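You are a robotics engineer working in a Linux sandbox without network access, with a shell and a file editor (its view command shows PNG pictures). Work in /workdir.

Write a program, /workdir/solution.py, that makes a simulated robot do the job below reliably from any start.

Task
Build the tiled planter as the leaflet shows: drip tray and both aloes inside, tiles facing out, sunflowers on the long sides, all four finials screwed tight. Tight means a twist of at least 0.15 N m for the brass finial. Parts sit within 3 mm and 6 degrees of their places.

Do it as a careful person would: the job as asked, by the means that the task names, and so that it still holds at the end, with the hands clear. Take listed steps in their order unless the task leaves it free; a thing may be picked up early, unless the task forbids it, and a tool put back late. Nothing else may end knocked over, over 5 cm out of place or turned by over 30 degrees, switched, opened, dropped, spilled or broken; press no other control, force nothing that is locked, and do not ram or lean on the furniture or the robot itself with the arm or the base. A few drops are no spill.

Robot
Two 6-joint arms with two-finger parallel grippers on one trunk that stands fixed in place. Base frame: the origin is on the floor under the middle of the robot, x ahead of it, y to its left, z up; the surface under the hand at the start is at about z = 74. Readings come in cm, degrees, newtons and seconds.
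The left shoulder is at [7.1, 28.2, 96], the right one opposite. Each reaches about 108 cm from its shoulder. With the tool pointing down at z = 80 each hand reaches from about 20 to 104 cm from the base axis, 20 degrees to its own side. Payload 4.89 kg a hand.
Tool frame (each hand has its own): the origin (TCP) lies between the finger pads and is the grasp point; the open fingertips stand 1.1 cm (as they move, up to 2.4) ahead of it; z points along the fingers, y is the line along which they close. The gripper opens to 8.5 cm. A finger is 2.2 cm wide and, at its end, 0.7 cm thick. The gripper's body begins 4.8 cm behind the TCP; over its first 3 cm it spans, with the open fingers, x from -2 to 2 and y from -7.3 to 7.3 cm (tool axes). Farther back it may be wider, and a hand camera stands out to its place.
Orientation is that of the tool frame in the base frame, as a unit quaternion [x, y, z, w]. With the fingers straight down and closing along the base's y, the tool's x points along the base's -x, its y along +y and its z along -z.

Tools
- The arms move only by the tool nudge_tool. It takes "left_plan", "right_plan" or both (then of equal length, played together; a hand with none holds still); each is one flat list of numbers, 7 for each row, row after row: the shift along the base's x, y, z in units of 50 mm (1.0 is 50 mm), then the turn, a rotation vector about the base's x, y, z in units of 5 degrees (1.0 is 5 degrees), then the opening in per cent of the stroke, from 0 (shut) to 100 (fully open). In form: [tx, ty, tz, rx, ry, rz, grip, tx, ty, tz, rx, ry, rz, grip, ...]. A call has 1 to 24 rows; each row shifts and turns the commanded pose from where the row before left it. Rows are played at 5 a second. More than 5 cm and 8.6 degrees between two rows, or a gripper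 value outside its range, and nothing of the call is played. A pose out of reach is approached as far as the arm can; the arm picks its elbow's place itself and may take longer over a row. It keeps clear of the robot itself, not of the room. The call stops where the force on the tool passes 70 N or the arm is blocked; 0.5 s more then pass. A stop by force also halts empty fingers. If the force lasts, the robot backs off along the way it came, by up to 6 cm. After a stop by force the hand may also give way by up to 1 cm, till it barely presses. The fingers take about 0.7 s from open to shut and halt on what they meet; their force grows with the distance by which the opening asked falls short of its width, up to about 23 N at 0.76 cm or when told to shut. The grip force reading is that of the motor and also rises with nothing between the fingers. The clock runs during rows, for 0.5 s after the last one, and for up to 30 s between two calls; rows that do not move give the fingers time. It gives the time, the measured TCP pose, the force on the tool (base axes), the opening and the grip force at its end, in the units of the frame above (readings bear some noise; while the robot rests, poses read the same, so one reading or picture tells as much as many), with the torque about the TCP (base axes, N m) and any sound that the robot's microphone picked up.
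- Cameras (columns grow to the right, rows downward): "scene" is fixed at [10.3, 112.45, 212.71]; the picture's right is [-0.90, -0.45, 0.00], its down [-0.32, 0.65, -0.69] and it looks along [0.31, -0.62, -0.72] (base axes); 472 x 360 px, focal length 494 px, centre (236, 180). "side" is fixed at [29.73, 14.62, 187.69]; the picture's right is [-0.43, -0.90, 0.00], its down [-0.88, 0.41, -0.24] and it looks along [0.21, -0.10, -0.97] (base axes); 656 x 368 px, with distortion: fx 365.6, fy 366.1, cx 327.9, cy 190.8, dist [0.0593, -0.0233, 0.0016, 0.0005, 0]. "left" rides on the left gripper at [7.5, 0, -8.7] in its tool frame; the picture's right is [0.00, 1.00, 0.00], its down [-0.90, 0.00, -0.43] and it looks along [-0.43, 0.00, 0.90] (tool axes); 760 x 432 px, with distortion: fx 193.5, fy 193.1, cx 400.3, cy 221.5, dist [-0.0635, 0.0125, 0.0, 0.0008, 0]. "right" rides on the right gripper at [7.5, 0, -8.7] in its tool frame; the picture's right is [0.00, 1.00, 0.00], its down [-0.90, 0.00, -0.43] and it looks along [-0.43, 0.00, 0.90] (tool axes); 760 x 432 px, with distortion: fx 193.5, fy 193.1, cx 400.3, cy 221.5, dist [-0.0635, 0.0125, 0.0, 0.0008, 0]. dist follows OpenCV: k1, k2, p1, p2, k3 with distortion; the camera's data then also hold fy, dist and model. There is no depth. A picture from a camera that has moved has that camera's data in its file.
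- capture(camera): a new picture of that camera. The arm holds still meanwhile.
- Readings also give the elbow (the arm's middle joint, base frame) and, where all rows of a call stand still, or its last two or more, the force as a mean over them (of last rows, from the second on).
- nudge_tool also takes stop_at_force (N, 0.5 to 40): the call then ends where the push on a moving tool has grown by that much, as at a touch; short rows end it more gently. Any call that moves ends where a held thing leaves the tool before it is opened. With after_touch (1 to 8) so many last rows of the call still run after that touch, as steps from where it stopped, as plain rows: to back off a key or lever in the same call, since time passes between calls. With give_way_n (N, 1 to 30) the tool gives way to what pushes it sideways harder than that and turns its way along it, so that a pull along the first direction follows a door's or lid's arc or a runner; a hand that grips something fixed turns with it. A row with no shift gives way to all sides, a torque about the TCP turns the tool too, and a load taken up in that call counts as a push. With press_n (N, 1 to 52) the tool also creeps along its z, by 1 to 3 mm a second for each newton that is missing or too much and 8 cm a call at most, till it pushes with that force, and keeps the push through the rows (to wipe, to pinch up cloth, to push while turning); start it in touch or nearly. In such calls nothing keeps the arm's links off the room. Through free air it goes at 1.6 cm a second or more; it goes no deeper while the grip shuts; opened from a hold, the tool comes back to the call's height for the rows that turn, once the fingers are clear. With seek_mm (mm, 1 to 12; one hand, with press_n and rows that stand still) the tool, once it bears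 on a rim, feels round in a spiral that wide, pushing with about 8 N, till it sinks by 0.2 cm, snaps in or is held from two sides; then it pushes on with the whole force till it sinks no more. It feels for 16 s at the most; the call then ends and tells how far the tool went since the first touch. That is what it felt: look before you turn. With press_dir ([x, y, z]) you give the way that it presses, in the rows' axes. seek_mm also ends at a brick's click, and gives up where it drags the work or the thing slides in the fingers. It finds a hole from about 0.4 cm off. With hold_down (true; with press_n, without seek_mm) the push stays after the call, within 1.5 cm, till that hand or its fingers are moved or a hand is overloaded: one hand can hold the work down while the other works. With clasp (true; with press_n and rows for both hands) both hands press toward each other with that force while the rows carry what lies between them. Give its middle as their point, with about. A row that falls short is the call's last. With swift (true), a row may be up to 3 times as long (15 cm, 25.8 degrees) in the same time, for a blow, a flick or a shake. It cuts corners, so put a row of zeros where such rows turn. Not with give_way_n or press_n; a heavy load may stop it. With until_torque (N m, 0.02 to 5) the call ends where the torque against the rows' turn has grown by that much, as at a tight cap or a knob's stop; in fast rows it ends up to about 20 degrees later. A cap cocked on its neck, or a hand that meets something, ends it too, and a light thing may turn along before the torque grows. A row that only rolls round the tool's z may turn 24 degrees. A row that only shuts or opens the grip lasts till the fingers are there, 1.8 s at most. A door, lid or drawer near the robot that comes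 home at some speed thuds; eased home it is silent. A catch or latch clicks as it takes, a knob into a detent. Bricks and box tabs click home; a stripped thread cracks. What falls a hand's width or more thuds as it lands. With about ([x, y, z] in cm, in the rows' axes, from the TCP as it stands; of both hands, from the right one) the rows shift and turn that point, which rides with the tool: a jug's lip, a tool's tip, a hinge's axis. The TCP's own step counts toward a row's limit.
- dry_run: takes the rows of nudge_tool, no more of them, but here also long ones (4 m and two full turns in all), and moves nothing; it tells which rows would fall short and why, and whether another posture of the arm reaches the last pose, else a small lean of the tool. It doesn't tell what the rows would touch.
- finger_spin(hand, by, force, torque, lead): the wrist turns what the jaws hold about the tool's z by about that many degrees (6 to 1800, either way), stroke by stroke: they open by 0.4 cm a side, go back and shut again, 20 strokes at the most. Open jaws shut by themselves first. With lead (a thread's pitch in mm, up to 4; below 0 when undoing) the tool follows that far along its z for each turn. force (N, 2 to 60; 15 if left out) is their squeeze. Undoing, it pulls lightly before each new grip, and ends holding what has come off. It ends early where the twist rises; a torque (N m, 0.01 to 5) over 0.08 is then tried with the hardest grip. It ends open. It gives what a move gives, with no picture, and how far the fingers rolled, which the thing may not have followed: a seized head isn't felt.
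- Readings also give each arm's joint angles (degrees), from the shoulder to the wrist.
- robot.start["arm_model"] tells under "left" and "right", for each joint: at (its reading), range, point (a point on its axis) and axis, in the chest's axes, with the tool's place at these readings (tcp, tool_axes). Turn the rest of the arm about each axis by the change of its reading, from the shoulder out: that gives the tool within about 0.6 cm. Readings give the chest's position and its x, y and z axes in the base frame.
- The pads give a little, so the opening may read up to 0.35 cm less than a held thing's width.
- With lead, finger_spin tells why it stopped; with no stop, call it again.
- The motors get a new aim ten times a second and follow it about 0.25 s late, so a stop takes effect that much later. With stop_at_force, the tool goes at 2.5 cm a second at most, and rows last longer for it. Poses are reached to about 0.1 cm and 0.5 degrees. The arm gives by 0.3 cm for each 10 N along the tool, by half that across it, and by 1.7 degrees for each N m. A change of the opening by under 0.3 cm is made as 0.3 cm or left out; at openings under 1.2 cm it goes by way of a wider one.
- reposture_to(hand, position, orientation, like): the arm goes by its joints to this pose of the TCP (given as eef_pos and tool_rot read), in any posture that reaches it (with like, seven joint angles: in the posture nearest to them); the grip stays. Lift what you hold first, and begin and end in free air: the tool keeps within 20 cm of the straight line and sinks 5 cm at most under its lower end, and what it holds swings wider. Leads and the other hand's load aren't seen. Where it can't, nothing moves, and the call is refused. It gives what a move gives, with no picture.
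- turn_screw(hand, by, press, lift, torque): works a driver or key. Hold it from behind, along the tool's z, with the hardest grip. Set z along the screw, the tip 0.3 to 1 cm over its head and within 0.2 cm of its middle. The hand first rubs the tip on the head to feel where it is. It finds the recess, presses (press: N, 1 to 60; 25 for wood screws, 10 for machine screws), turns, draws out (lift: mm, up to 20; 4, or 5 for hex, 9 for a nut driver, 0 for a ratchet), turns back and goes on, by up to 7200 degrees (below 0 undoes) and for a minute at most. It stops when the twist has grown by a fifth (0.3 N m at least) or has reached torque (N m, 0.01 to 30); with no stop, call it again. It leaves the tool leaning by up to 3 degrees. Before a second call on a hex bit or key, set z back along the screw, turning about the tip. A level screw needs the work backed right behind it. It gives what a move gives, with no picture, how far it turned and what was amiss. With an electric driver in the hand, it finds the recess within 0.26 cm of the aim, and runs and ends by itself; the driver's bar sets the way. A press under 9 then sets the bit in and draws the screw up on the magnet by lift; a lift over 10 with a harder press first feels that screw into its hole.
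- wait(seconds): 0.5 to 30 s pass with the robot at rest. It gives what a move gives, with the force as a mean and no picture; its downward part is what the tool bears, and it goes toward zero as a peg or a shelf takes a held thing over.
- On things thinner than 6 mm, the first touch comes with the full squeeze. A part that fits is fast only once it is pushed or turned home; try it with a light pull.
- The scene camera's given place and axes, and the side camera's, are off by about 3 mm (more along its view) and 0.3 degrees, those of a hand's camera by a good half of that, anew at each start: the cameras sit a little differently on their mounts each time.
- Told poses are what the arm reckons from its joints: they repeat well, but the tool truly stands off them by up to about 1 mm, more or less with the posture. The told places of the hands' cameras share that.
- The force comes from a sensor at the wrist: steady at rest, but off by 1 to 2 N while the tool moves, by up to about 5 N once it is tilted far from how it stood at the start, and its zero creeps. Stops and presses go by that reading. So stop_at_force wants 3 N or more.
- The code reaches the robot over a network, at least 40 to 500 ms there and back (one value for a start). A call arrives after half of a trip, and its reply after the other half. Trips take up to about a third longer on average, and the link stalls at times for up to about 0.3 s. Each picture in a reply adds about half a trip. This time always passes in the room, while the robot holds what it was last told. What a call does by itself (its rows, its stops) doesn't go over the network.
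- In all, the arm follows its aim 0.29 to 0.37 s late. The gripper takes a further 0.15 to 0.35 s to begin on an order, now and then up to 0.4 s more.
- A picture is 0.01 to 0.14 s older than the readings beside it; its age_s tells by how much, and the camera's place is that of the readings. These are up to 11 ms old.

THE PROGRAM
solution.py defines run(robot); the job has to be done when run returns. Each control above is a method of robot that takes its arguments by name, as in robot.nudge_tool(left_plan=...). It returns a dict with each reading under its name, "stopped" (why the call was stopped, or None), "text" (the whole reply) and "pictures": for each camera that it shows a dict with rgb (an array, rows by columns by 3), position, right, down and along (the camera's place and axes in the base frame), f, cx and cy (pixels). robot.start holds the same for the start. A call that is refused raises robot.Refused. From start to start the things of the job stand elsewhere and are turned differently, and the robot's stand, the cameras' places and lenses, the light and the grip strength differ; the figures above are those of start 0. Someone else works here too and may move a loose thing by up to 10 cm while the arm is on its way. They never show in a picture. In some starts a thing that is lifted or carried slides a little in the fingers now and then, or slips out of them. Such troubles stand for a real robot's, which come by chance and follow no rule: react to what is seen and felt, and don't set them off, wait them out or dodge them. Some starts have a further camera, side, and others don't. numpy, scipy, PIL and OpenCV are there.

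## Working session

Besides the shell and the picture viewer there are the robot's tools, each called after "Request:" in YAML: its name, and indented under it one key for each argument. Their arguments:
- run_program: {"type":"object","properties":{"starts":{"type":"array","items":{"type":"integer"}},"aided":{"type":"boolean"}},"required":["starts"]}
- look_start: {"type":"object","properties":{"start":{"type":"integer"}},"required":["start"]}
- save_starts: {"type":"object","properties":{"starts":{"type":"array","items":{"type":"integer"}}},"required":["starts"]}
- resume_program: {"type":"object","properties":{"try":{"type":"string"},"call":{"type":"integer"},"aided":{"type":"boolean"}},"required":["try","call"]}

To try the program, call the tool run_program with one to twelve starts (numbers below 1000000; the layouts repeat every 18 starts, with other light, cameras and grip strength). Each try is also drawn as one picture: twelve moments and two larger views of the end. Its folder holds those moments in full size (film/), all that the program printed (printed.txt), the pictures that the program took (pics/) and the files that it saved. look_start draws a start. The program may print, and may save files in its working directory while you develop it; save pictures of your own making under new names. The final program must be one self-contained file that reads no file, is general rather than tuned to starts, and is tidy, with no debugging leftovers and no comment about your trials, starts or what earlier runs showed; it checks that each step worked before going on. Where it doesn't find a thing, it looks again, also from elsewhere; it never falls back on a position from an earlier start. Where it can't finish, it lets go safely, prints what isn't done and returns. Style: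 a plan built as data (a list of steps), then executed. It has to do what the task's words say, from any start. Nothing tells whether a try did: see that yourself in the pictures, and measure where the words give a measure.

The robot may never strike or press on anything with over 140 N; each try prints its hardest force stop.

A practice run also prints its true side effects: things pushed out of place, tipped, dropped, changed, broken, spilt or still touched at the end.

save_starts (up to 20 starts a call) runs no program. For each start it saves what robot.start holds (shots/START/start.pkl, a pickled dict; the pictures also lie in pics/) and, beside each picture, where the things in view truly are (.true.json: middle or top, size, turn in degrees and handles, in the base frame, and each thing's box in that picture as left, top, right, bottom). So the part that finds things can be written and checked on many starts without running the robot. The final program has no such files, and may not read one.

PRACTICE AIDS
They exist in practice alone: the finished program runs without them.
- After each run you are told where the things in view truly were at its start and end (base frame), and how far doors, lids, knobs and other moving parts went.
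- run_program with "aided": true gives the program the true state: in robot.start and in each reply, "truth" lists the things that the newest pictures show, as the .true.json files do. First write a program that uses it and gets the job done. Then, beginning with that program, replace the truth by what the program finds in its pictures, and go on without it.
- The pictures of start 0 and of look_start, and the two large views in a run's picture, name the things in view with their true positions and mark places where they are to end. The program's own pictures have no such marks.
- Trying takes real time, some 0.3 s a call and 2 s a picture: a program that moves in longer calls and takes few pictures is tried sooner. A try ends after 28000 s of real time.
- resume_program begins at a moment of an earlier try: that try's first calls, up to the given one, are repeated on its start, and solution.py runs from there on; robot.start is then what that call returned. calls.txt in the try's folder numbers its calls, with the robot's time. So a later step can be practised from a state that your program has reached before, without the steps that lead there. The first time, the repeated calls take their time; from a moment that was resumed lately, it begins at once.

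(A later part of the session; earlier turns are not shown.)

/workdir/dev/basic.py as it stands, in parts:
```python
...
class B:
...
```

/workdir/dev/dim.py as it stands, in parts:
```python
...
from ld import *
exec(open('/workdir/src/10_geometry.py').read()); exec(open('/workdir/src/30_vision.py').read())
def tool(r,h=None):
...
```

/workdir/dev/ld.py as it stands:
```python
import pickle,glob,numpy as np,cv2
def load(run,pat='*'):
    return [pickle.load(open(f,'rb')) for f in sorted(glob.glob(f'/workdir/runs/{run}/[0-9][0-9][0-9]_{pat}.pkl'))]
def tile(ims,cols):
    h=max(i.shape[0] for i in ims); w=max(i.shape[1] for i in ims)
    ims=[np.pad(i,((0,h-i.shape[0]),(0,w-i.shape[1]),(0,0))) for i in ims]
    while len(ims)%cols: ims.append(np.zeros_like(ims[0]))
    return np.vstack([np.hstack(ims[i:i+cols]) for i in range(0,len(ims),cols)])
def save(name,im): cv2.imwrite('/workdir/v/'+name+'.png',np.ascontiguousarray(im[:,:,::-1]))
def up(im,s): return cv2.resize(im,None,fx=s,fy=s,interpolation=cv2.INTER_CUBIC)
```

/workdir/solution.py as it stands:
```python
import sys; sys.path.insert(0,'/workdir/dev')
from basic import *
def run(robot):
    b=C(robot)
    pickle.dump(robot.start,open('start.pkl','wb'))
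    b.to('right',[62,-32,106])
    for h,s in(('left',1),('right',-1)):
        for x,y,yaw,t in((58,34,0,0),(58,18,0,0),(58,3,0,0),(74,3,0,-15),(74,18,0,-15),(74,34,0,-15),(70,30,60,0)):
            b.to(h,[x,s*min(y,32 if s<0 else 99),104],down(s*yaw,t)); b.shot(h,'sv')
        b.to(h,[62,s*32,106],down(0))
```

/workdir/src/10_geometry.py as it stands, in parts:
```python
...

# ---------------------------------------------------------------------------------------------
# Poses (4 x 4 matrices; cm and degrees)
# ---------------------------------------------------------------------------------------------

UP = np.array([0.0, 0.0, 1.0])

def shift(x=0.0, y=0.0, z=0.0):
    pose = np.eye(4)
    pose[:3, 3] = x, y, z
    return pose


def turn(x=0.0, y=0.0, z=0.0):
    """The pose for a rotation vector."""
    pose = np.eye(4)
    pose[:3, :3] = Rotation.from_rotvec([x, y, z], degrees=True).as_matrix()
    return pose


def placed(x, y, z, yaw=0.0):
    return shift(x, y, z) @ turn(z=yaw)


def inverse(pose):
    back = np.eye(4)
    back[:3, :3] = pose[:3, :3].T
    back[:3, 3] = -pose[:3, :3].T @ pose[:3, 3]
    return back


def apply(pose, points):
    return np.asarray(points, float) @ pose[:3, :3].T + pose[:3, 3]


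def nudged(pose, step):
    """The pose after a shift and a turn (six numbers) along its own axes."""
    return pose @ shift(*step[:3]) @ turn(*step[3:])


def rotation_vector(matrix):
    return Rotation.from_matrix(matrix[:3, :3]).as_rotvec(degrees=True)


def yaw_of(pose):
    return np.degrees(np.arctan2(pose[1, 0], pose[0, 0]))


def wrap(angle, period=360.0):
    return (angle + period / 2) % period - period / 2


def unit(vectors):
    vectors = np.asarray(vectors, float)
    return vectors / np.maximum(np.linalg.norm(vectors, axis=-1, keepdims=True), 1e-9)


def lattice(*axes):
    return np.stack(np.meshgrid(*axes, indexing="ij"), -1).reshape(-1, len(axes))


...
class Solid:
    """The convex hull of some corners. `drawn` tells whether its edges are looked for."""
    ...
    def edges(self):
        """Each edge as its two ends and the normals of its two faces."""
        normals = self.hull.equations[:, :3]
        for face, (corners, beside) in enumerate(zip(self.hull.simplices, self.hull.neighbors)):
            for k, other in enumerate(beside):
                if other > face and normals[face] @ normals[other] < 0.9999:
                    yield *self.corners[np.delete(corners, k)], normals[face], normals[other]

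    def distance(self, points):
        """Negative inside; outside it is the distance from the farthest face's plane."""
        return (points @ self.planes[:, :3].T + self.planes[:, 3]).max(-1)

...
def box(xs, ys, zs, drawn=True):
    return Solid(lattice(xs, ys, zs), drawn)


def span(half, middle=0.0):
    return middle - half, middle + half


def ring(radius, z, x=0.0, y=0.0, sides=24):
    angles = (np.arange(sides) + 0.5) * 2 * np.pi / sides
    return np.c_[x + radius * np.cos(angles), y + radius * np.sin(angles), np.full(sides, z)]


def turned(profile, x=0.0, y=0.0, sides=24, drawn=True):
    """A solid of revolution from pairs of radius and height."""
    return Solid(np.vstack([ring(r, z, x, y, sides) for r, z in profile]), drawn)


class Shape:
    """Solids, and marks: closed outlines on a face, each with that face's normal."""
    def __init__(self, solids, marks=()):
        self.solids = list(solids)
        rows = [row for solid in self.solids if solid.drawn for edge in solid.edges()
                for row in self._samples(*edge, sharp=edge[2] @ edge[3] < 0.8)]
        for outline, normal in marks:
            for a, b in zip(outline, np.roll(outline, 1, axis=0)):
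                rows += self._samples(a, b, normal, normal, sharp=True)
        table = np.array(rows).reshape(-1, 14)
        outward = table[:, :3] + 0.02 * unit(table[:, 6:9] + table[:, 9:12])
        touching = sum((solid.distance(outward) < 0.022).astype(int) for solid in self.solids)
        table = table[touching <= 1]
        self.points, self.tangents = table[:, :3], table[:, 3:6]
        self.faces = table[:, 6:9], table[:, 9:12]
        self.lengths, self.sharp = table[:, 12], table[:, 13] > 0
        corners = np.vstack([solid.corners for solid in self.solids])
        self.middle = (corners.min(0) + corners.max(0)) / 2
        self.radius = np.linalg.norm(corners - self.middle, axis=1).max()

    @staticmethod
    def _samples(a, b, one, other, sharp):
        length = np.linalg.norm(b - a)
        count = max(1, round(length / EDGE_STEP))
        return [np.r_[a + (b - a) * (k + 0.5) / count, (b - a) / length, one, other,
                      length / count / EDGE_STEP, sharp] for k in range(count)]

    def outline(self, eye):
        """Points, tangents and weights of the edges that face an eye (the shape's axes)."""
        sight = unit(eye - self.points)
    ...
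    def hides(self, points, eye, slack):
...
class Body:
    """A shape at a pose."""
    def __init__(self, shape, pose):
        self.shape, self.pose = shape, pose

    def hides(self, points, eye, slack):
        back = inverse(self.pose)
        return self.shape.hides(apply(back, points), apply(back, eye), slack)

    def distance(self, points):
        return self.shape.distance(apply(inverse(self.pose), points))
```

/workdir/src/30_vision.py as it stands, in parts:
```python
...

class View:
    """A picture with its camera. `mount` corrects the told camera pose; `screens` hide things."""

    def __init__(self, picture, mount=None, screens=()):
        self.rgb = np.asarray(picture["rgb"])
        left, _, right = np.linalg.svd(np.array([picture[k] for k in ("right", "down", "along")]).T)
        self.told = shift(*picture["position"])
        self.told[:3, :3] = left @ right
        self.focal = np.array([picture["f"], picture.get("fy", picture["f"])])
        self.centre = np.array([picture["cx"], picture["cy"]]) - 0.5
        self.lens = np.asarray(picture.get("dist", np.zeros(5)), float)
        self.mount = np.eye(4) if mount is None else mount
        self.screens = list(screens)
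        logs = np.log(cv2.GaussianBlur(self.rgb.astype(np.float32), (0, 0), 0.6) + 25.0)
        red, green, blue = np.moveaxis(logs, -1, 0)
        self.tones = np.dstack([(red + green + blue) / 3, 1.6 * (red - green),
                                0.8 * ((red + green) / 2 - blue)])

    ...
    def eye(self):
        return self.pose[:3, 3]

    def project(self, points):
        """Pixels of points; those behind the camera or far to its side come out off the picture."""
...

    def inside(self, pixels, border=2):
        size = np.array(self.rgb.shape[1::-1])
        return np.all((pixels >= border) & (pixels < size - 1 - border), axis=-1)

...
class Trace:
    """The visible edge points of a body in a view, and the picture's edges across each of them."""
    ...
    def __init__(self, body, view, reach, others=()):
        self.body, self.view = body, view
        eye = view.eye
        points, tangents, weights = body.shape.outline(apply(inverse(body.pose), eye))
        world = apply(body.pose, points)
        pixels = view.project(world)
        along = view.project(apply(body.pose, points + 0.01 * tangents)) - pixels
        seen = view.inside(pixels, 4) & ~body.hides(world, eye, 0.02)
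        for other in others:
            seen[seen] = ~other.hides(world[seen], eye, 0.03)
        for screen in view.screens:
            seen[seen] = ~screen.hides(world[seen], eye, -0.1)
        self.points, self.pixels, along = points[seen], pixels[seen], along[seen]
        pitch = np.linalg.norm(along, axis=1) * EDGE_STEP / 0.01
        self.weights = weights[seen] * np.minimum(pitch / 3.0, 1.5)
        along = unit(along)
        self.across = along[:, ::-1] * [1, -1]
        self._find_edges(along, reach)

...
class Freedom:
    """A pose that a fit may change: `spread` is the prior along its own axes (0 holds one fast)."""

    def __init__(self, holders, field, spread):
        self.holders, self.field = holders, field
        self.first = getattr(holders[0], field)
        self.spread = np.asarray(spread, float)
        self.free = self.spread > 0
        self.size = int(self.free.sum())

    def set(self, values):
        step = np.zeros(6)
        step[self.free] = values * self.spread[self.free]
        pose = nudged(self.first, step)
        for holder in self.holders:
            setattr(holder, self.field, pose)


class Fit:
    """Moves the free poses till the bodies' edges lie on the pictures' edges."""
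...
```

View /workdir/v/a.png

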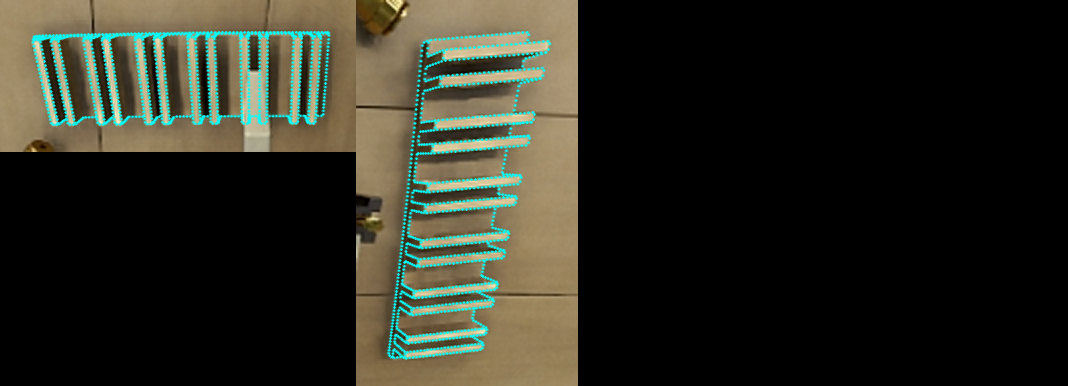

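```bash
cd /workdir && cat > src/00_head.py <<'E'
"""Builds the tiled planter in the order of its leaflet.

The hand cameras find the parts by their shapes and colours. PLAN lists the steps. Each step looks
at its part, picks it up with a grasp that is free of collisions at both ends, measures the base,
lowers the part under a force stop and checks the result in a new picture.

Lengths are in cm, angles in degrees, and poses are 4 x 4 matrices.
"""

import functools
from collections import namedtuple

import cv2
import numpy as np
from scipy import fft, ndimage
from scipy.spatial import ConvexHull, cKDTree
from scipy.spatial.transform import Rotation

E
python3 - <<'E'
s=open('src/10_geometry.py').read()
s=s[s.index('# ------'):]
s=s.replace("# Poses (4 x 4 matrices; cm and degrees)","# Poses")
s=s.replace("UP = np.array([0.0, 0.0, 1.0])","X, Y, UP = np.eye(3)")
s=s.replace('''def yaw_of(pose):''','''def raised(pose, height):
    return shift(z=height) @ pose


def angle_between(one, other):
    return np.degrees(np.arccos(np.clip(np.sum(one * other, -1), -1, 1)))


def yaw_of(pose):''')
s=s.replace('''    def distance(self, points):
        """Negative inside;''','''    def skin(self, step):
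        """Points on the surface, about a step apart or closer."""
        patches = [self.corners]
        for a, b, c in self.corners[self.hull.simplices]:
            count = int(max(map(np.linalg.norm, (b - a, c - a, c - b))) / step) + 1
            shares = lattice(*[np.linspace(0, 1, count + 1)] * 2)
            patches.append(a + shares[shares.sum(1) < 1.001] @ [b - a, c - a])
        return np.vstack(patches)

    def distance(self, points):
        """Negative inside;''')
s=s.replace('''    @staticmethod
    def _samples''','''    @functools.cached_property
    def skin(self):
        step = 0.5 if self.radius < 20 else 1.2
        points = np.vstack([solid.skin(step) for solid in self.solids])
        points = points[self.distance(points) > -0.02]
        points = points[np.argsort(-np.linalg.norm(points - self.middle, axis=1))]
        return points[np.unique(np.round(points / step), axis=0, return_index=True)[1]]

    @staticmethod
    def _samples''')
s=s.replace('''        corners = np.vstack([solid.corners for solid in self.solids])
        self.middle = (corners.min(0) + corners.max(0)) / 2
        self.radius = np.linalg.norm(corners - self.middle, axis=1).max()
''','''        self.corners = np.vstack([solid.corners for solid in self.solids])
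        self.middle = (self.corners.min(0) + self.corners.max(0)) / 2
        self.radius = np.linalg.norm(self.corners - self.middle, axis=1).max()
''')
s=s.replace('''        self.shape, self.pose = shape, pose

''','''        self.shape, self.pose = shape, pose

    @property
    def middle(self):
        return apply(self.pose, self.shape.middle)

    @property
    def corners(self):
        return apply(self.pose, self.shape.corners)

    @property
    def skin(self):
        return apply(self.pose, self.shape.skin)

''')
s=s.replace('''def ring(radius''','''def band(side, near, far):
    """The range from `near` to `far` on the positive or the negative side."""
    return sorted((side * near, side * far))


def ring(radius''')
open('src/10_geometry.py','w').write(s.rstrip()+'\n\n\n')
E
cat > src/20_parts.py <<'E'
# ---------------------------------------------------------------------------------------------
# The gripper, in the tool's axes
# ---------------------------------------------------------------------------------------------

STROKE = 8.53
PAD_HALF_WIDTH = 1.1
SIDES = (-1, 1)


def finger_joint(opening):
    """The y and z of the joint that carries a finger."""
    y = 5.02 - (STROKE - opening) / 2
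    return y, np.sqrt(5.75 ** 2 - (y - 1.32) ** 2) - 7.75


def fingertip(opening):
    return finger_joint(opening)[1] + 4.45


@functools.lru_cache(maxsize=None)
def gripper(opening):
    (y, z), tip, gap = finger_joint(opening), fingertip(opening), opening / 2
    outer = 6.0 + 1.4 * (opening / STROKE) ** 0.6
    knuckle = [(y - 0.6, z + 0.5), (y + 0.6, z + 0.9), (y + 2.5, z - 0.2), (outer, -6.5),
               (outer, -9.4), (0.7, -9.4), (0.7, -7.75)]
    solids = [box(span(2), span(3.5), (-9.5, -4.8), False)]
    for side in SIDES:
        solids += [box(span(PAD_HALF_WIDTH), band(side, gap, gap + 0.7), (tip - 3.75, tip), False),
                   box(span(1.2), band(side, gap + 0.6, gap + 1.3), (z, tip - 0.6), False),
                   Solid([(x, side * v, w) for x in span(2) for v, w in knuckle], False)]
    return Shape(solids)


HOUSING = Shape([turned([(3.9, -9.4), (4.6, -14), (4.6, -28)], sides=12, drawn=False),
                 box((3.0, 9.7), span(1.4), (-11.6, -8.1), False),
                 box((-5.7, -3.0), span(2), (-12.4, -8.1), False)])


# ---------------------------------------------------------------------------------------------
# The parts: origin in the middle of the foot, z up
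# ---------------------------------------------------------------------------------------------

TABLE = 74.0
ROD_X, ROD_Y = 9.15, 4.573
PLATE_TOP, SILL_TOP, ROD_TOP = 1.83, 2.32, 12.3
TRAY_FLOOR = 0.37
POST_HEIGHT, TILE_HEIGHT, FRAME_HEIGHT = 8.2, 7.6, 1.1
TILE_HALF_WIDTH, TILE_HALF_DEPTH = 3.77, 0.34
RACK_FLOOR = 0.8
SLOTS = (-10, -6, -2, 2, 6, 10)
RODS = [(i * ROD_X, j * ROD_Y) for i in (-1, 0, 1) for j in SIDES]
CORNER_RODS = [(x, y) for x, y in RODS if x]

# A way to rest on the table. `cue` is what gives the part away from above at these `heights`;
# turns by `period` look alike, and the fit is started from `starts` turns within it.
Stance = namedtuple("Stance", "pose cue heights period starts", defaults=(1,))

# The tool's pose in the part's axes. A grasp that `sags` serves only to slide the part.
Grasp = namedtuple("Grasp", "pose width cost sags")

# `turns` are the poses that map the part onto itself.
Kind = namedtuple("Kind", "name shape stances turns grasps", defaults=((np.eye(4),), ()))


def pinches(point, closing, width, depths, cost=0.0, sags=False):
    """Grasps from above at a point; `depths` gives for each lean its distance ahead of the TCP."""
    grasps = []
    for lean, depth in depths.items():
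        for side in SIDES:
            for tilt in {lean, -lean}:
                pose = np.eye(4)
                along = apply(turn(*closing * tilt), -UP)
                pose[:3, :3] = np.c_[np.cross(side * closing, along), side * closing, along]
                pose[:3, 3] = point - depth * along
                grasps.append(Grasp(pose, width, cost, sags))
    return grasps


def biting(bite, width, leans):
    """Depths at which the lowest corner of the pads comes `bite` below the grasped point."""
    return {lean: fingertip(width) - (bite - PAD_HALF_WIDTH * np.sin(np.radians(lean)))
            / np.cos(np.radians(lean)) for lean in leans}


def spun(count):
    return [turn(z=360 * k / count) for k in range(count)]


def about(point, pose):
    return shift(*point) @ pose @ shift(*-np.asarray(point, float))


def base_kind():
    solids = [box(span(11.44), span(6.88), (0.55, 1.02)),
              box(span(10.67), span(6.1), (PLATE_TOP - 0.3, PLATE_TOP)),
              box(span(10.4), span(5.8), (0.0, PLATE_TOP - 0.3), False)]
    sill = PLATE_TOP, SILL_TOP
    for j in SIDES:
        solids += [box(span(3.25, i * ROD_X / 2), span(0.93, j * ROD_Y), sill) for i in SIDES]
        solids += [box(span(0.93, j * ROD_X), span(3.25), sill)]
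    solids += [turned([(0.26, PLATE_TOP), (0.26, ROD_TOP if x else 10.74)], x, y, 12)
               for x, y in RODS]
    return Kind("base", Shape(solids), [Stance(np.eye(4), "edges", (0.9, 1.8, 2.2), 180)], spun(2),
                pinches((0, ROD_Y, 9.0), Y, 0.52, {0: 0.5, 12: 0.5, 24: 0.5}, sags=True))


def tray_kind():
    solids = [box(span(7.9), band(k, 2.98, 3.21), (0, 1.62)) for k in SIDES]
    solids += [box(band(k, 7.67, 7.9), span(2.98), (0, 1.62)) for k in SIDES]
    solids += [box(span(0.16, k * x), span(2.98), (0.15, 1.4)) for k in SIDES for x in (2.03, 7.14)]
    solids += [box(span(0.18), span(1.46), (0.15, 3.4)),
               box(span(7.67), span(2.98), (0, TRAY_FLOOR), False)]
    return Kind("tray", Shape(solids), [Stance(np.eye(4), "zinc", (0.3,), 180)], spun(2),
                pinches((0, 0, 2.4), X, 0.41, biting(1.1, 0.41, (0, 12, 24))))


def aloe_kind():
    shape = Shape([turned([(2.0, 0), (2.58, 5.45)]), turned([(2.8, 5.45), (2.8, 6.65)]),
                   turned([(2.15, 6.65), (2.15, 9.8), (1.2, 11.7), (0.4, 12.85)], 0, 0, 12, False)],
                  [(ring(2.28, 6.65), UP)])
    lying = shift(-3.5, 0, 2.0) @ turn(y=82.5)
    return Kind("aloe", shape, [Stance(np.eye(4), "plant", (1.0, 3.5, 6.0), 0),
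                                Stance(lying, "plant", (2.6,), 360)], spun(24),
                pinches((0, 0, 5.9), X, 5.6, {31: 1.4, 38: 1.4, 48: 1.2}))


def post_kind():
    tall = 0, POST_HEIGHT
    solids = [box(span(0.72), span(0.72), tall)]
    solids += [box(band(i, 0.44, 1.18), band(j, 0.44, 1.18), tall) for i in SIDES for j in SIDES]
    shape = Shape(solids, [(ring(0.467, POST_HEIGHT, sides=4), UP)])
    flip = about((0, 0, POST_HEIGHT / 2), turn(x=180))
    lying = shift(-POST_HEIGHT / 2, 0, 1.18) @ turn(y=90)
    grasps = pinches((0, 0, 7.0), X, 2.4, biting(1.0, 2.4, (0, 12, 24, 34)))
    grasps += pinches((0, 0, 6.0), X, 2.4, {45: 2.1}, cost=2)
    grasps += pinches((0, 0, POST_HEIGHT / 2), X, 2.4, {90: 1.5}, cost=2)
    return Kind("post", shape, [Stance(np.eye(4), "walnut", (1.5, 4.0, 6.5), 90, 3),
                                Stance(lying, "walnut", (1.5,), 180)],
                spun(4) + [flip @ pose for pose in spun(4)], grasps)


def tile_kind():
    """The painted face looks along -y."""
    shape = Shape([box(span(TILE_HALF_WIDTH), span(TILE_HALF_DEPTH), (0, TILE_HEIGHT))])
    lying = shift(0, -TILE_HEIGHT / 2, TILE_HALF_DEPTH) @ turn(x=-90)
    grasps = pinches((0, 0, 7.1), Y, 0.68, biting(0.9, 0.68, (0, 10, 20)))
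    grasps += pinches((0, 0, 6.0), X, 7.56, {45: 2.35}, cost=3)
    return Kind("tile", shape, [Stance(shift(z=RACK_FLOOR), "cream", (8.3,), 180),
                                Stance(lying, "edges", (0.6,), 90)],
                [about((0, 0, TILE_HEIGHT / 2), turn(y=90 * k)) for k in range(4)], grasps)


def frame_kind():
    tall = 0, FRAME_HEIGHT
    solids = [box(span(10.54), band(k, 3.3, 5.83), tall) for k in SIDES]
    solids += [box(xs, span(3.3), tall) for xs in (span(1.1), (8.03, 10.24), (-10.24, -8.03))]
    shape = Shape(solids, [(ring(0.32, FRAME_HEIGHT, x, y, 12), UP) for x, y in RODS])
    grasps = pinches((0, 0, 0.6), X, 2.2, {**biting(0.3, 2.2, (0,)), **biting(0.4, 2.2, (12, 22))})
    for point, closing, width in (((9.13, 0, 0.6), X, 2.2), ((4.5, 4.56, 0.6), Y, 2.53),
                                  ((-4.5, 4.56, 0.6), Y, 2.53)):
        grasps += pinches(point, closing, width, biting(0.4, width, (0, 15)), cost=2, sags=True)
    return Kind("frame", shape, [Stance(np.eye(4), "edges", (1.0,), 180)], spun(2), grasps)


COLLAR = 1.05


def finial_kind():
    shape = Shape([turned([(0.98, 0), (0.98, 0.22)], sides=16),
                   turned([(0.7, 0.22), (0.7, 0.56)], sides=8, drawn=False),
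                   turned([(1.24, 0.56), (1.24, 1.55)], sides=16),
                   turned([(1.1, 1.55), (0.97, 2.3), (0.48, 2.95), (0.08, 3.13)], sides=16)])
    lying = shift(-1.4, 0, 1.225) @ turn(y=90)
    grasps = pinches((0, 0, COLLAR), X, 2.48, {0: 1.75, 35: 2.08, 45: 2.08, 55: 2.08})
    grasps += pinches((0, 0, COLLAR), X, 2.48, {70: 1.8, 90: 1.5, 110: 1.8}, cost=1)
    return Kind("finial", shape, [Stance(lying, "brass", (1.2,), 360, 10),
                                  Stance(np.eye(4), "brass", (1.2,), 0)], spun(12), grasps)


def rack_kind():
    solids = [box(span(12), span(3.46), (0, RACK_FLOOR))]
    solids += [box(span(0.295, x + k * 0.725), span(3.46), (RACK_FLOOR, 2.6))
               for x in SLOTS for k in SIDES]
    return Kind("rack", Shape(solids), [Stance(np.eye(4), "edges", (0.7, 2.5), 180)])


def leaflet_kind():
    tent = Solid([(x, y, z) for y in span(21.1) for x, z in ((-14.8, 0), (0, 26.4), (14.8, 0))])
    return Kind("leaflet", Shape([tent]), [Stance(np.eye(4), "paper", (0.2, 8.0), 180)])


BASE, TRAY, ALOE, POST = base_kind(), tray_kind(), aloe_kind(), post_kind()
TILE, FRAME, FINIAL = tile_kind(), frame_kind(), finial_kind()
RACK, LEAFLET = rack_kind(), leaflet_kind()

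# Everything on the table, with how many there are, the most conspicuous first.
INVENTORY = [(LEAFLET, 1), (BASE, 1), (TRAY, 1), (ALOE, 2), (TILE, 6), (POST, 6), (FRAME, 1),
             (RACK, 1), (FINIAL, 4)]


class Thing(Body):
    """A thing of some kind. `seat` is its pose in the base's axes once it is built in."""

    def __init__(self, kind, pose):
        super().__init__(kind.shape, pose)
        self.kind = kind
        self.motif = None
        self.seat = None

    @property
    def name(self):
        return f"{self.motif} {self.kind.name}" if self.motif else self.kind.name


E
python3 - <<'E'
s=open('src/30_vision.py').read().lstrip('\n')
s=s.replace('''    """A picture with its camera. `mount` corrects the told camera pose; `screens` hide things."""
''','''    """A picture with its camera. `mount` corrects the told camera pose; `screens` block the view."""
''')
s=s.replace('''        self.screens = list(screens)
''','''        self.screened = self.cover(screens)
''')
s=s.replace('''    @staticmethod
    def sample''','''    def cover(self, bodies):
        """The mask of the pixels that bodies may cover."""
        mask = np.zeros(self.rgb.shape[:2], np.uint8)
        for body in bodies:
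            for solid in body.shape.solids:
                points = apply(body.pose, solid.outline_points)
                points = points[(points - self.eye) @ self.pose[:3, 2] > 0.5]
                if len(points) > 2:
                    hull = cv2.convexHull(np.round(self.project(points)).astype(np.int32))
                    cv2.fillConvexPoly(mask, hull, 255)
        return cv2.dilate(mask, np.ones((5, 5), np.uint8))

    def shows(self, pixels, mask=None, border=2):
        """Whether pixels lie in the picture and off a mask, by default that of the screens."""
        size = np.array(self.rgb.shape[1::-1])
        inside = np.all((pixels >= border) & (pixels < size - 1 - border), axis=-1)
        return inside & (self.sample(self.screened if mask is None else mask, pixels) == 0)

    @functools.cached_property
    def tints(self):
        """The tones, less those of the table's wood: brightness, redness and yellowness."""
        spots = lattice(np.arange(45, 100, 1.5), np.arange(-55, 55, 1.5), [TABLE])
        pixels = self.project(spots[unit(self.eye - spots)[:, 2] > 0.35])
        tones = self.sample(self.tones, pixels[self.shows(pixels)])
        wood = tones[(tones[:, 1] > 0.14) & (tones[:, 2] > 0.2)]
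        return self.tones - np.median(wood if len(wood) > 20 else [WOOD], axis=0).astype(np.float32)

    @staticmethod
    def sample''')
a=s.index('    def inside(self'); b=s.index('    def cover(self')
s=s[:a]+s[b:]
s=s.replace("view.inside(pixels, 4) &","view.shows(pixels, border=4) &")
s=s.replace('''        for screen in view.screens:
            seen[seen] = ~screen.hides(world[seen], eye, -0.1)
''','')
s=s.replace('''class View:''','''WOOD = 4.88, 0.31, 0.34


class View:''')
s=s.replace('''    """A pose that a fit may change: `spread` is the prior along its own axes (0 holds one fast)."""

    def __init__(self, holders, field, spread):
        self.holders, self.field = holders, field
        self.first = getattr(holders[0], field)
''','''    """A pose that a fit may change. `spread` is the prior along `axes`; 0 holds an axis fast."""

    def __init__(self, holders, field, spread, axes=None):
        self.holders, self.field = holders, field
        first = getattr(holders[0], field)
        self.axes = first if axes is None else axes
        self.offset = inverse(self.axes) @ first
''').replace("pose = nudged(self.first, step)","pose = nudged(self.axes, step) @ self.offset")
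open('src/30_vision.py','w').write(s.rstrip()+'\n\n\n')
s=open('src/10_geometry.py').read()
s=s.replace('''    def distance(self, points):
        """Negative inside;''','''    @functools.cached_property
    def outline_points(self):
        return np.vstack([np.linspace(a, b, 2 + int(np.linalg.norm(b - a) / 2))
                          for a, b, _, _ in self.edges()])

    def distance(self, points):
        """Negative inside;''')
open('src/10_geometry.py','w').write(s)
E
cat > src/35_finding.py <<'E'
# ---------------------------------------------------------------------------------------------
# Finding things on the table
# ---------------------------------------------------------------------------------------------

# Ranges of brightness, redness and yellowness, relative to the table's wood.
COLOURS = {
    "wood": [((-0.8, 0.4), (-0.14, 0.2), (-0.14, 0.14))],
    "walnut": [((-3, -0.4), (-0.3, 0.14), (-0.4, 0.04))],
    "cream": [((0.2, 3), (-0.33, -0.07), (-0.29, -0.05))],
    "zinc": [((-0.7, 0.7), (-0.6, -0.28), (-0.6, -0.26))],
    "paper": [((0.1, 3), (-0.5, -0.18), (-0.5, -0.22))],
    "plant": [((-1.2, 0.4), (0.26, 2), (-0.1, 0.3)), ((-1.5, 0.3), (-2, -0.46), (-0.13, 0.25))],
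    "brass": [((-1.2, 1.5), (-0.3, 0.3), (0.12, 2))],
    "sunflower": [((-1.2, 0.4), (-2, -0.45), (-0.25, 0.3))],
    "daisy": [((-1.0, 0.5), (-1.0, -0.1), (-2, -0.48))],
}
MOTIFS = "sunflower", "daisy"
CELL = 0.3
GOOD_FIT = 0.5


def likeness(tints, colour):
    """From 0 to 1: how well tints match a colour."""
    softness = np.float32([0.2, 0.08, 0.08])
    return np.max([np.clip(0.5 + np.minimum(tints - low, high - tints) / softness, 0, 1).min(-1)
                   for low, high in (np.float32(ranges).T for ranges in COLOURS[colour])], axis=0)


def edge_field(images):
    """Edges as complex numbers: the doubled direction, with a length that saturates at 1."""
    slopes = [cv2.Sobel(image, cv2.CV_32F, 0, 1) + 1j * cv2.Sobel(image, cv2.CV_32F, 1, 0)
              for image in images]
    return sum(slope ** 2 for slope in slopes) / (sum(abs(slope) ** 2 for slope in slopes) + 0.08)


def resting(x, y, yaw, stance):
    return placed(x, y, TABLE, yaw) @ stance.pose


def level_axes(body):
    """Axes like the room's, through the middle of a body."""
    return shift(*body.middle)


def best_views(body, views, count):
    def worth(view):
        shown = view.shows(view.project(body.skin[::7])).mean()
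        return shown ** 2 / np.linalg.norm(view.eye - body.middle)
    return [view for view in sorted(views, key=worth, reverse=True)[:count] if worth(view) > 0]


def neighbours(body, bodies):
    return [other for other in bodies if other is not body and
            np.linalg.norm(other.middle - body.middle) < body.shape.radius + other.shape.radius + 14]


def fit_resting(body, views, others, spread=0.5, reach=(7, 3, 2), sway=0.0):
    """Fits a thing that rests on the table; `sway` allows for the arm's errors in height and tilt."""
    twist = min(np.degrees(spread / np.linalg.norm(np.ptp(body.corners, axis=0)[:2])) * 2.5, 20)
    freedom = Freedom([body], "pose", [spread, spread, sway, 2 * sway, 2 * sway, twist],
                      level_axes(body))
    steps = np.linspace(-1.5, 1.5, 9)
    search = np.zeros((len(steps) ** 2, freedom.size))
    search[:, :2] = lattice(steps, steps)
    return Fit([(body, view) for view in views], [freedom], neighbours(body, others), reach, search)


def read_motif(tile, views, others):
    """Names a tile's flower, and turns the tile's pose so that -y is the painted face."""
    face = lattice(np.linspace(-3.5, 3.5, 15), [-TILE_HALF_DEPTH], np.linspace(0.3, 7.3, 15))
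    turns = np.eye(4), turn(z=180)
    shares, seen = np.zeros((2, len(MOTIFS))), np.zeros(2)
    for side, flip in enumerate(turns):
        points, normal = apply(tile.pose @ flip, face), -(tile.pose @ flip)[:3, 1]
        for view in views:
            pixels = view.project(points)
            shown = view.shows(pixels) & (unit(view.eye - points) @ normal > 0.2)
            for other in neighbours(tile, others):
                shown[shown] = ~other.hides(points[shown], view.eye, -0.1)
            tints = view.sample(view.tints, pixels[shown])
            shares[side] += [likeness(tints, motif).sum() for motif in MOTIFS]
            seen[side] += shown.sum()
    shares /= seen[:, None] + 20
    side, motif = np.unravel_index(shares.argmax(), shares.shape)
    if shares.max() > 0.06:
        tile.motif = MOTIFS[motif]
    else:
        side = seen.argmin()
    tile.pose = tile.pose @ turns[side]


class Board:
    """A part of the table as seen from above, pieced together from several views."""

    def __init__(self, views, xs, ys):
        self.views = views
        self.xs, self.ys = np.arange(*xs, CELL), np.arange(*ys, CELL)
        self.size = len(self.xs), len(self.ys)

    def layer(self, height, cue, masks):
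        """The mean over the views of a cue at a height, and the views' total weight."""
        points = lattice(self.xs, self.ys, [TABLE + height]).astype(np.float32)
        total, weights = 0.0, 0.0
        for view, mask in zip(self.views, masks):
            sight = view.eye - points
            steep = sight[:, 2] / np.linalg.norm(sight, axis=1)
            near = steep > 0.38
            pixels = np.full((len(points), 2), -9.0)
            pixels[near] = view.project(points[near])
            weight = (view.shows(pixels, mask) * steep ** 2).reshape(self.size)
            tints = view.sample(view.tints, pixels).reshape(*self.size, 3)
            if cue == "edges":
                weight = cv2.erode(weight, np.ones((3, 3)))
                total = total + weight * edge_field(cv2.split(tints))
            else:
                total = total + weight * likeness(tints, cue)
            weights = weights + weight
        return total / (weights + 0.1), weights

    @staticmethod
    def stencil(kind, stance, height, yaw):
        """What the cue should look like around the thing's place, at one height."""
        count = int((kind.shape.radius + 3) / CELL)
        steps = np.arange(-count, count + 1) * CELL
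        points = apply(inverse(turn(z=yaw) @ stance.pose), lattice(steps, steps, [height]))
        inside = (kind.shape.distance(points) < 0).reshape(len(steps), -1).astype(np.float32)
        if stance.cue == "edges":
            field = edge_field([cv2.GaussianBlur(inside, (0, 0), 0.7)])
            return field / abs(field).sum()
        around = cv2.dilate(inside, np.ones((9, 9))) - cv2.dilate(inside, np.ones((3, 3)))
        return inside / inside.sum() - 0.6 * around / around.sum()

    def peaks(self, kind, stance, known, count):
        """The likeliest places of a kind in a stance, as (evidence, x, y, yaw)."""
        masks = [view.screened | view.cover(known) for view in self.views]
        layers = [self.layer(height, stance.cue, masks)[0] for height in stance.heights]
        margin = int((kind.shape.radius + 3) / CELL)
        padded = [fft.next_fast_len(n + margin) for n in self.size]
        spectra = [fft.fft2(layer.astype(np.complex64), padded) for layer in layers]
        pitch = min(15, 40 / kind.shape.radius + 1.5)
        yaws = np.arange(0, stance.period, pitch) if stance.period and stance.starts == 1 else [0]
        best, best_yaw = np.full(self.size, -1.0), np.zeros(self.size)
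        for yaw in yaws:
            product = sum(spectrum * fft.fft2(self.stencil(kind, stance, height, yaw), padded).conj()
                          for spectrum, height in zip(spectra, stance.heights))
            score = np.roll(fft.ifft2(product).real, margin, (0, 1))[:self.size[0], :self.size[1]]
            best_yaw[score > best] = yaw
            best = np.maximum(best, score)
        best /= len(layers)
        i, j = np.nonzero((best == ndimage.maximum_filter(best, 7)) & (best > 0.1))
        return sorted(zip(best[i, j], self.xs[i], self.ys[j], best_yaw[i, j]), reverse=True)[:count]

    def candidates(self, kind, stance, known, count):
        for evidence, x, y, yaw in self.peaks(kind, stance, known, count):
            trials = [Thing(kind, resting(x, y, yaw + stance.period * k / stance.starts, stance))
                      for k in range(stance.starts)]
            views = best_views(trials[0], self.views, 4)
            wide = kind.shape.radius > 20
            scores = [fit_resting(thing, views, known, 1.5 if wide else 0.4,
                                  (14, 7, 3) if wide else (5, 2)).score for thing in trials]
            yield max(scores), evidence, trials[np.argmax(scores)]


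E
cat > dev/lib.py <<'E'
import sys,time,glob,json; sys.path.insert(0,'/workdir/dev')
from ld import *
for _f in sorted(glob.glob('/workdir/src/*.py')): exec(compile(open(_f).read(),_f,'exec'))
def tool(r,h=None):
    h=h or r['cam']; T=shift(*r['read'][h+'_eef_pos']); T[:3,:3]=Rotation.from_quat(r['read'][h+'_tool_rot']).as_matrix(); return T
def views(run,pat,mount=None):
    vs=[]
    for r in load(run,pat):
        v=View(r['pic'],mount,[Body(gripper(round(r['read'][r['cam']+'_opening'],1)),tool(r))]); v.cam=r['cam']; vs.append(v)
    return vs
def rname(i): return ('009_start%d' if i<9 else '010_start%d')%i
def truth(i):
    t={}
    for f in glob.glob(f'/workdir/shots/{i}/pics/*.true.json'):
        for o in json.load(open(f))['things']: t[(o['name'],tuple(o['centre']))]=o
    return list(t.values())
def draw(v,bodies,S=4,pad=15,others=(),crop=True):
    tr=[Trace(b,v,2,[o for o in others if o is not b]) for b in bodies]; px=np.vstack([t.pixels for t in tr])
    if not len(px): return np.zeros((8,8,3),np.uint8)
    lo=np.maximum(px.min(0)-pad,0).astype(int); hi=(px.max(0)+pad).astype(int)
    if not crop: lo=np.array([0,0]); hi=np.array([760,432])
    im=up(v.rgb[lo[1]:hi[1],lo[0]:hi[0]],S)
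    for p in px: cv2.circle(im,tuple(np.round(((p-lo+.5)*S-.5)*8).astype(int)),5,(0,255,255),-1,cv2.LINE_AA,3)
    return im
E
cat > dev/f1.py <<'E'
from lib import *
for i in map(int,sys.argv[1:]):
    vs=views(rname(i),'sv'); B=Board(vs,(36,122),(-72,62)); known=[]; T=truth(i)
    for kind,n in INVENTORY:
        t=time.time(); c=sorted(B.candidates(kind,kind.stances[0],known,n+3),key=lambda c:-c[0]-c[1])
        out=[]
        for s,e,th in c:
            d=[np.linalg.norm(np.array(o['centre'][:2])-th.middle[:2]) for o in T if kind.name in o['name'].split()[-1]]
            out.append('%.2f/%.2f(%s)'%(s,e,'%.1f'%min(d) if d else '%.0f,%.0f'%tuple(th.middle[:2])))
        known+=[x[2] for x in c[:n]]
        print(i,kind.name,'%.1fs'%(time.time()-t),*out[:n],'|',*out[n:n+2])
E
cd dev; time python3 f1.py 0 3
```

```text
0 leaflet 2.0s 0.42/0.46(114,-4) | 0.42/0.45(114,-4) 0.32/0.46(109,-4)
0 base 4.2s 0.58/0.38(0.2) | 0.27/0.28(41.4) 0.24/0.26(50.7)
0 tray 0.9s 0.56/0.91(0.4) | 0.17/0.60(31.9) 0.13/0.59(41.5)
0 aloe 1.7s 0.60/0.51(0.2) 0.32/0.53(49.9) | 0.30/0.54(68.8) 0.33/0.47(74.3)
0 tile 0.7s 0.80/0.86(0.2) 0.78/0.86(0.2) 0.71/0.82(0.2) 0.69/0.83(0.0) 0.72/0.72(0.2) 0.60/0.80(0.2) | 0.19/0.60(47.4) 0.09/0.63(38.9)
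0 post 2.2s 0.69/0.70(0.2) 0.65/0.68(0.2) 0.62/0.70(0.2) 0.65/0.66(0.2) 0.62/0.61(0.2) 0.60/0.62(0.1) | 0.36/0.57(13.6) 0.36/0.55(11.0)
0 frame 1.0s 0.69/0.44(78,-43) | 0.49/0.31(78,-41) 0.48/0.26(81,-52)
0 rack 2.2s 0.30/0.20(90,-12) | 0.23/0.20(69,61) 0.22/0.20(73,61)
0 finial 1.6s 0.54/0.84(80,9) 0.69/0.69(52,9) 0.62/0.70(52,2) 0.66/0.66(49,-3) |
3 leaflet 2.0s 0.29/0.44(110,10) | 0.14/0.49(51,-53) 0.09/0.52(47,-51)
3 base 4.0s 0.21/0.35(34.8) | 0.21/0.33(34.7) 0.21/0.32(35.2)
3 tray 0.9s 0.54/0.86(0.1) | 0.12/0.58(48.9) 0.06/0.56(49.4)
3 aloe 1.7s 0.70/0.51(0.1) 0.67/0.50(0.1) | 0.41/0.48(66.5) 0.21/0.49(60.5)
3 tile 0.7s 0.61/0.92(0.1) 0.58/0.85(0.2) 0.59/0.84(0.1) 0.59/0.83(0.1) 0.56/0.79(0.2) 0.49/0.74(0.2) | 0.19/0.65(44.7) 0.12/0.64(45.6)
3 post 2.1s 0.61/0.69(0.1) 0.55/0.69(0.1) 0.54/0.65(0.2) 0.48/0.64(0.9) 0.55/0.45(0.1) 0.44/0.39(5.9) | 0.28/0.37(45.0) 0.25/0.37(31.3)
3 frame 1.0s 0.63/0.37(98,-30) | 0.39/0.21(102,-36) 0.29/0.24(85,4)
3 rack 2.2s 0.20/0.15(77,-61) | 0.14/0.16(61,-45) 0.13/0.16(61,49)
3 finial 2.2s 0.60/0.82(64,34) 0.60/0.75(74,31) 0.61/0.66(66,-9) 0.60/0.60(60,21) | 0.39/0.14(83,-7) 0.33/0.15(83,3)
real	0m34.797s
user	0m55.746s
sys	0m0.590s
```

```bash
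cd /workdir
python3 - <<'E'
s=open('src/20_parts.py').read()
a=s.index('def rack_kind'); b=s.index('BASE, TRAY')
s=s[:a]+'''def rack_kind():
    solids = [box(span(12), span(3.46), (0, RACK_FLOOR))]
    solids += [box(span(0.295, x + k * 0.725), span(3.46), (RACK_FLOOR, 2.6))
               for x in SLOTS for k in SIDES]
    return Kind("rack", Shape(solids), [])


def leaflet_kind():
    page = np.array([(0, -21.1, 0), (0, 21.1, 0), (14.8, 21.1, 26.4), (14.8, -21.1, 26.4)])
    sheet = Solid(np.vstack([page, page + 1.5 * X]), drawn=False)
    return Kind("leaflet", Shape([sheet], [(page, unit([-26.4, 0, 14.8]))]),
                [Stance(np.eye(4), "paper", (0.1,), 360)])


'''+s[b:]
s=s.replace('''(POST, 6), (FRAME, 1),
             (RACK, 1), (FINIAL, 4)]''','''(POST, 6), (FRAME, 1),
             (FINIAL, 4)]''')
s=s.replace('''        self.seat = None
''','''        self.seat = None
        self.seen_closely = False
''')
open('src/20_parts.py','w').write(s)
s=open('src/35_finding.py').read()
a=s.index('    def candidates(')
s=s[:a]+'''    def find(self, kind, count, known, stances):
        """Up to `count` things of a kind that aren't among the known ones, the surest first."""
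        masks = [view.screened | view.cover(known) for view in self.views]
        candidates = []
        for stance in stances:
            for evidence, x, y, yaw in self.peaks(kind, stance, masks, count + 5):
                trials = guesses(kind, [stance], x, y, yaw)
                score, thing = best_guess(trials, best_views(trials[0], self.views, 4), known)
                candidates.append((score + evidence, score, thing))
        found = []
        for _, score, thing in sorted(candidates, key=lambda candidate: -candidate[0]):
            note(f"   {kind.name} {score:.2f} {_ - score:.2f} {thing.middle.round(1)}", 2)  # dev
            if len(found) < count and score > FAIR_FIT and not overlaps(thing, known + found):
                found.append(thing)
        for tile in found if kind is TILE else ():
            read_motif(tile, self.views, known + found)
        return found


class Tabletop:
    """Where the table's top is bare or bears known things, and what else stands at its back."""

    CLUTTER_HEIGHT = 12.0

    def __init__(self, board, known):
        self.origin = np.array([board.xs[0], board.ys[0]])
        masks = [view.screened | view.cover(known) for view in board.views]
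        wood, weights = board.layer(0.0, "wood", masks)
        spots = lattice(board.xs, board.ys, [TABLE + 0.5])
        under = np.zeros(len(spots), bool)
        for thing in known:
            near = np.linalg.norm(spots - thing.middle, axis=1) < thing.shape.radius + 5
            under[near] |= thing.distance(spots[near]) < 2.0
        seen = (weights > 0.25) & ~under.reshape(board.size)
        top = ndimage.binary_opening((wood > 0.4) | ~seen, iterations=2)
        patches, _ = ndimage.label(top)
        top = patches == np.bincount(patches[top & seen]).argmax()
        top = ndimage.binary_fill_holes(top & (ndimage.distance_transform_edt(~seen) < 8 / CELL))
        self.depth = ndimage.distance_transform_edt(np.pad(top, 1))[1:-1, 1:-1] * CELL
        rows, columns = np.nonzero(top & seen)
        self.right_end = board.ys[int(np.percentile(columns, 0.2))]
        other = ndimage.binary_opening(seen & (wood < 0.25), iterations=4)
        other[:int(np.percentile(rows, 0.5) + 40 / CELL)] = False
        feet = spots[other.ravel()][::17]
        self.clutter = np.vstack([feet + UP * z for z in np.arange(0, self.CLUTTER_HEIGHT, 2.0)])

    def room(self, points):
        """How far points are from the edge of the top."""
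        cells = (np.moveaxis(points[..., :2], -1, 0).reshape(2, -1) - self.origin[:, None]) / CELL
        return ndimage.map_coordinates(self.depth, cells, order=0).reshape(points.shape[:-1])


'''
s=s.replace('''    def peaks(self, kind, stance, known, count):
        """The likeliest places of a kind in a stance, as (evidence, x, y, yaw)."""
        masks = [view.screened | view.cover(known) for view in self.views]
''','''    def peaks(self, kind, stance, masks, count):
        """The likeliest places of a kind in a stance, as (evidence, x, y, yaw)."""
''')
s=s.replace("ndimage.maximum_filter(best, 7)","ndimage.maximum_filter(best, 11)")
s=s.replace("GOOD_FIT = 0.5","GOOD_FIT, FAIR_FIT = 0.55, 0.4")
s=s.replace('''def resting(x, y, yaw, stance):
    return placed(x, y, TABLE, yaw) @ stance.pose
''','''def resting(x, y, yaw, stance):
    return placed(x, y, TABLE, yaw) @ stance.pose


def guesses(kind, stances, x, y, yaw):
    return [Thing(kind, resting(x, y, yaw + stance.period * k / stance.starts, stance))
            for stance in stances for k in range(stance.starts)]


def overlaps(thing, others):
    inner = thing.middle + 0.6 * (thing.skin[::3] - thing.middle)
    return any(np.mean(other.distance(inner) < 0) > 0.1 for other in neighbours(thing, others))
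''')
s=s.replace('''def read_motif(''','''def best_guess(trials, views, others):
    spread, reach = (1.5, (14, 7, 3)) if trials[0].kind is LEAFLET else (0.4, (6, 3, 2))
    scores = [fit_resting(thing, views, others, spread, reach).score for thing in trials]
    return max(scores), trials[np.argmax(scores)]


def rack_under(tiles):
    """The rack lies under the row of tiles, across them."""
    middles = np.array([tile.middle for tile in tiles])
    along = np.linalg.svd(middles[:, :2] - middles[:, :2].mean(0))[2][0]
    ends = middles[[np.argmin(middles[:, :2] @ along), np.argmax(middles[:, :2] @ along)]]
    return Thing(RACK, placed(*ends.mean(0)[:2], TABLE, np.degrees(np.arctan2(*along[::-1]))))


def read_motif(''')
open('src/35_finding.py','w').write(s)
E
cat > src/05_dev.py <<'E'
import pickle, sys, time  # dev
_LEVEL, _T0, _STATE = [1], time.time(), {"calls": 0, "pics": 0}  # dev
def note(text, level=1):  # dev
    if level <= _LEVEL[0]: print(text)  # dev
    _LOG.write("[%d c%d p%d] %s\n" % (time.time() - _T0, _STATE["calls"], _STATE["pics"], text)); _LOG.flush()  # dev
_LOG = open("log.txt", "w")  # dev
def show(pose): return "%s%s" % (np.round(pose[:3, 3], 2).tolist(), np.round(rotation_vector(pose), 1).tolist())  # dev
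E
cat > dev/f1.py <<'E'
from lib import *
ims=[]
for i in map(int,sys.argv[1:]):
    vs=views(rname(i),'sv'); B=Board(vs,(34,122),(-78,64)); known=[]; T=truth(i); t=time.time(); out=[]
    for kind,n in INVENTORY:
        f=B.find(kind,n,known,kind.stances[:1]); known+=f
        if kind is TILE: known.append(rack_under(f))
        e=[]
        for th in f:
            os=[o for o in T if kind.name in o['name'].split()[-1]]
            if not os: e.append('%.0f,%.0f,%.0f'%(*th.middle[:2],yaw_of(th.pose))); continue
            o=min(os,key=lambda o:np.linalg.norm(np.array(o['centre'][:2])-th.middle[:2])); d=np.linalg.norm(np.array(o['centre'][:2])-th.middle[:2])
            dy=wrap(yaw_of(th.pose)-o['yaw'],{'post':90,'tile':360,'aloe':1e-3}.get(kind.name,180))
            if d>.5 or abs(dy)>8 or (kind is TILE and th.motif!=o['name'].split()[0]): e.append('BAD%.1f/%.0f/%s'%(d,dy,th.motif))
        if len(f)<n or e: out.append('%s %d/%d %s'%(kind.name,len(f),n,' '.join(e)))
    top=Tabletop(B,known)
    print(i,'%.0fs'%(time.time()-t),'end %.1f'%top.right_end,'; '.join(out))
    im=np.dstack([np.clip(top.depth*30+60*(top.depth>0),0,200)]*3).astype(np.uint8)
    for P,c in [(top.clutter,(255,0,0))]+[(th.skin,(0,0,255)) for th in known]:
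        ij=np.round((P[:,:2]-top.origin)/CELL).astype(int); ij=ij[(ij>=0).all(1)&(ij<B.size).all(1)]; im[ij[:,0],ij[:,1]]=c
    ims.append(im[::-1,::-1])
    pickle.dump(([(th.kind.name,th.pose,th.motif) for th in known],top.__dict__),open(f'/workdir/dev/world{i}.pkl','wb'))
save('a',tile(ims,3))
E
cd dev; export OMP_NUM_THREADS=1 OPENBLAS_NUM_THREADS=1; time python3 f1.py 0 1 2 3 4 5 6 7 8
```

```text
0 19s end -62.4 leaflet 1/1 95,-3,-1; tile 6/6 BAD0.2/-180/None BAD0.2/-180/None BAD0.0/0/None BAD0.2/-180/None; frame 1/1 78,-43,107; finial 4/4 80,9,44 52,9,-121 52,2,149 49,-3,84
1 20s end -62.4 leaflet 1/1 109,3,3; tile 6/6 BAD0.0/-180/None BAD0.1/180/None; frame 1/1 87,-45,95; finial 4/4 67,-34,-4 93,-19,-141 63,-2,132 57,-6,43
2 19s end -58.2 leaflet 1/1 106,4,-5; base 0/1 ; tile 6/6 BAD0.3/-180/None; frame 1/1 95,-34,159; finial 4/4 86,-16,24 73,33,175 66,-22,122 69,3,142
3 19s end -57.6 leaflet 1/1 110,9,-5; base 0/1 ; tile 6/6 BAD0.1/180/None BAD0.1/180/None BAD0.1/-180/None; post 6/6 BAD0.4/33/None; frame 1/1 98,-30,78; finial 4/4 64,34,5 74,31,-47 66,-9,125 60,21,-132
4 20s end -62.7 leaflet 1/1 108,3,7; tile 6/6 BAD0.2/180/None BAD0.2/-180/None BAD0.2/-180/None; post 6/6 BAD0.4/22/None; frame 1/1 91,-43,40; finial 4/4 57,-47,-133 79,-17,168 82,-23,154 62,1,82
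5 19s end -72.6 leaflet 0/1 ; tile 6/6 BAD0.2/-0/None BAD0.1/-180/None BAD0.1/179/None BAD0.2/-180/None; frame 1/1 76,-41,88; finial 4/4 59,-18,-175 48,14,-18 46,-12,108 57,-12,154
6 19s end -57.9 leaflet 1/1 99,0,1; tile 6/6 BAD0.1/179/None BAD0.1/-0/None BAD0.1/179/None BAD0.1/179/None BAD0.1/-0/None; post 6/6 BAD0.9/-3/None; frame 1/1 80,-25,88; finial 4/4 56,-10,-9 47,4,-21 79,-6,-53 50,-4,14
7 20s end -62.4 leaflet 1/1 127,2,0; tile 6/6 BAD0.2/-180/None BAD0.2/-180/None BAD0.2/-180/None; frame 1/1 83,-38,74; finial 4/4 52,-32,142 64,11,173 85,-8,-118 68,1,-73
8 19s end -67.5 leaflet 1/1 97,-15,2; tile 4/6 BAD0.3/-180/None BAD0.3/-180/None BAD0.3/-180/None; frame 1/1 75,-44,80; finial 4/4 57,9,-72 53,-28,-106 48,-30,12 55,0,81
real	2m55.833s
user	2m54.935s
sys	0m1.773s
```

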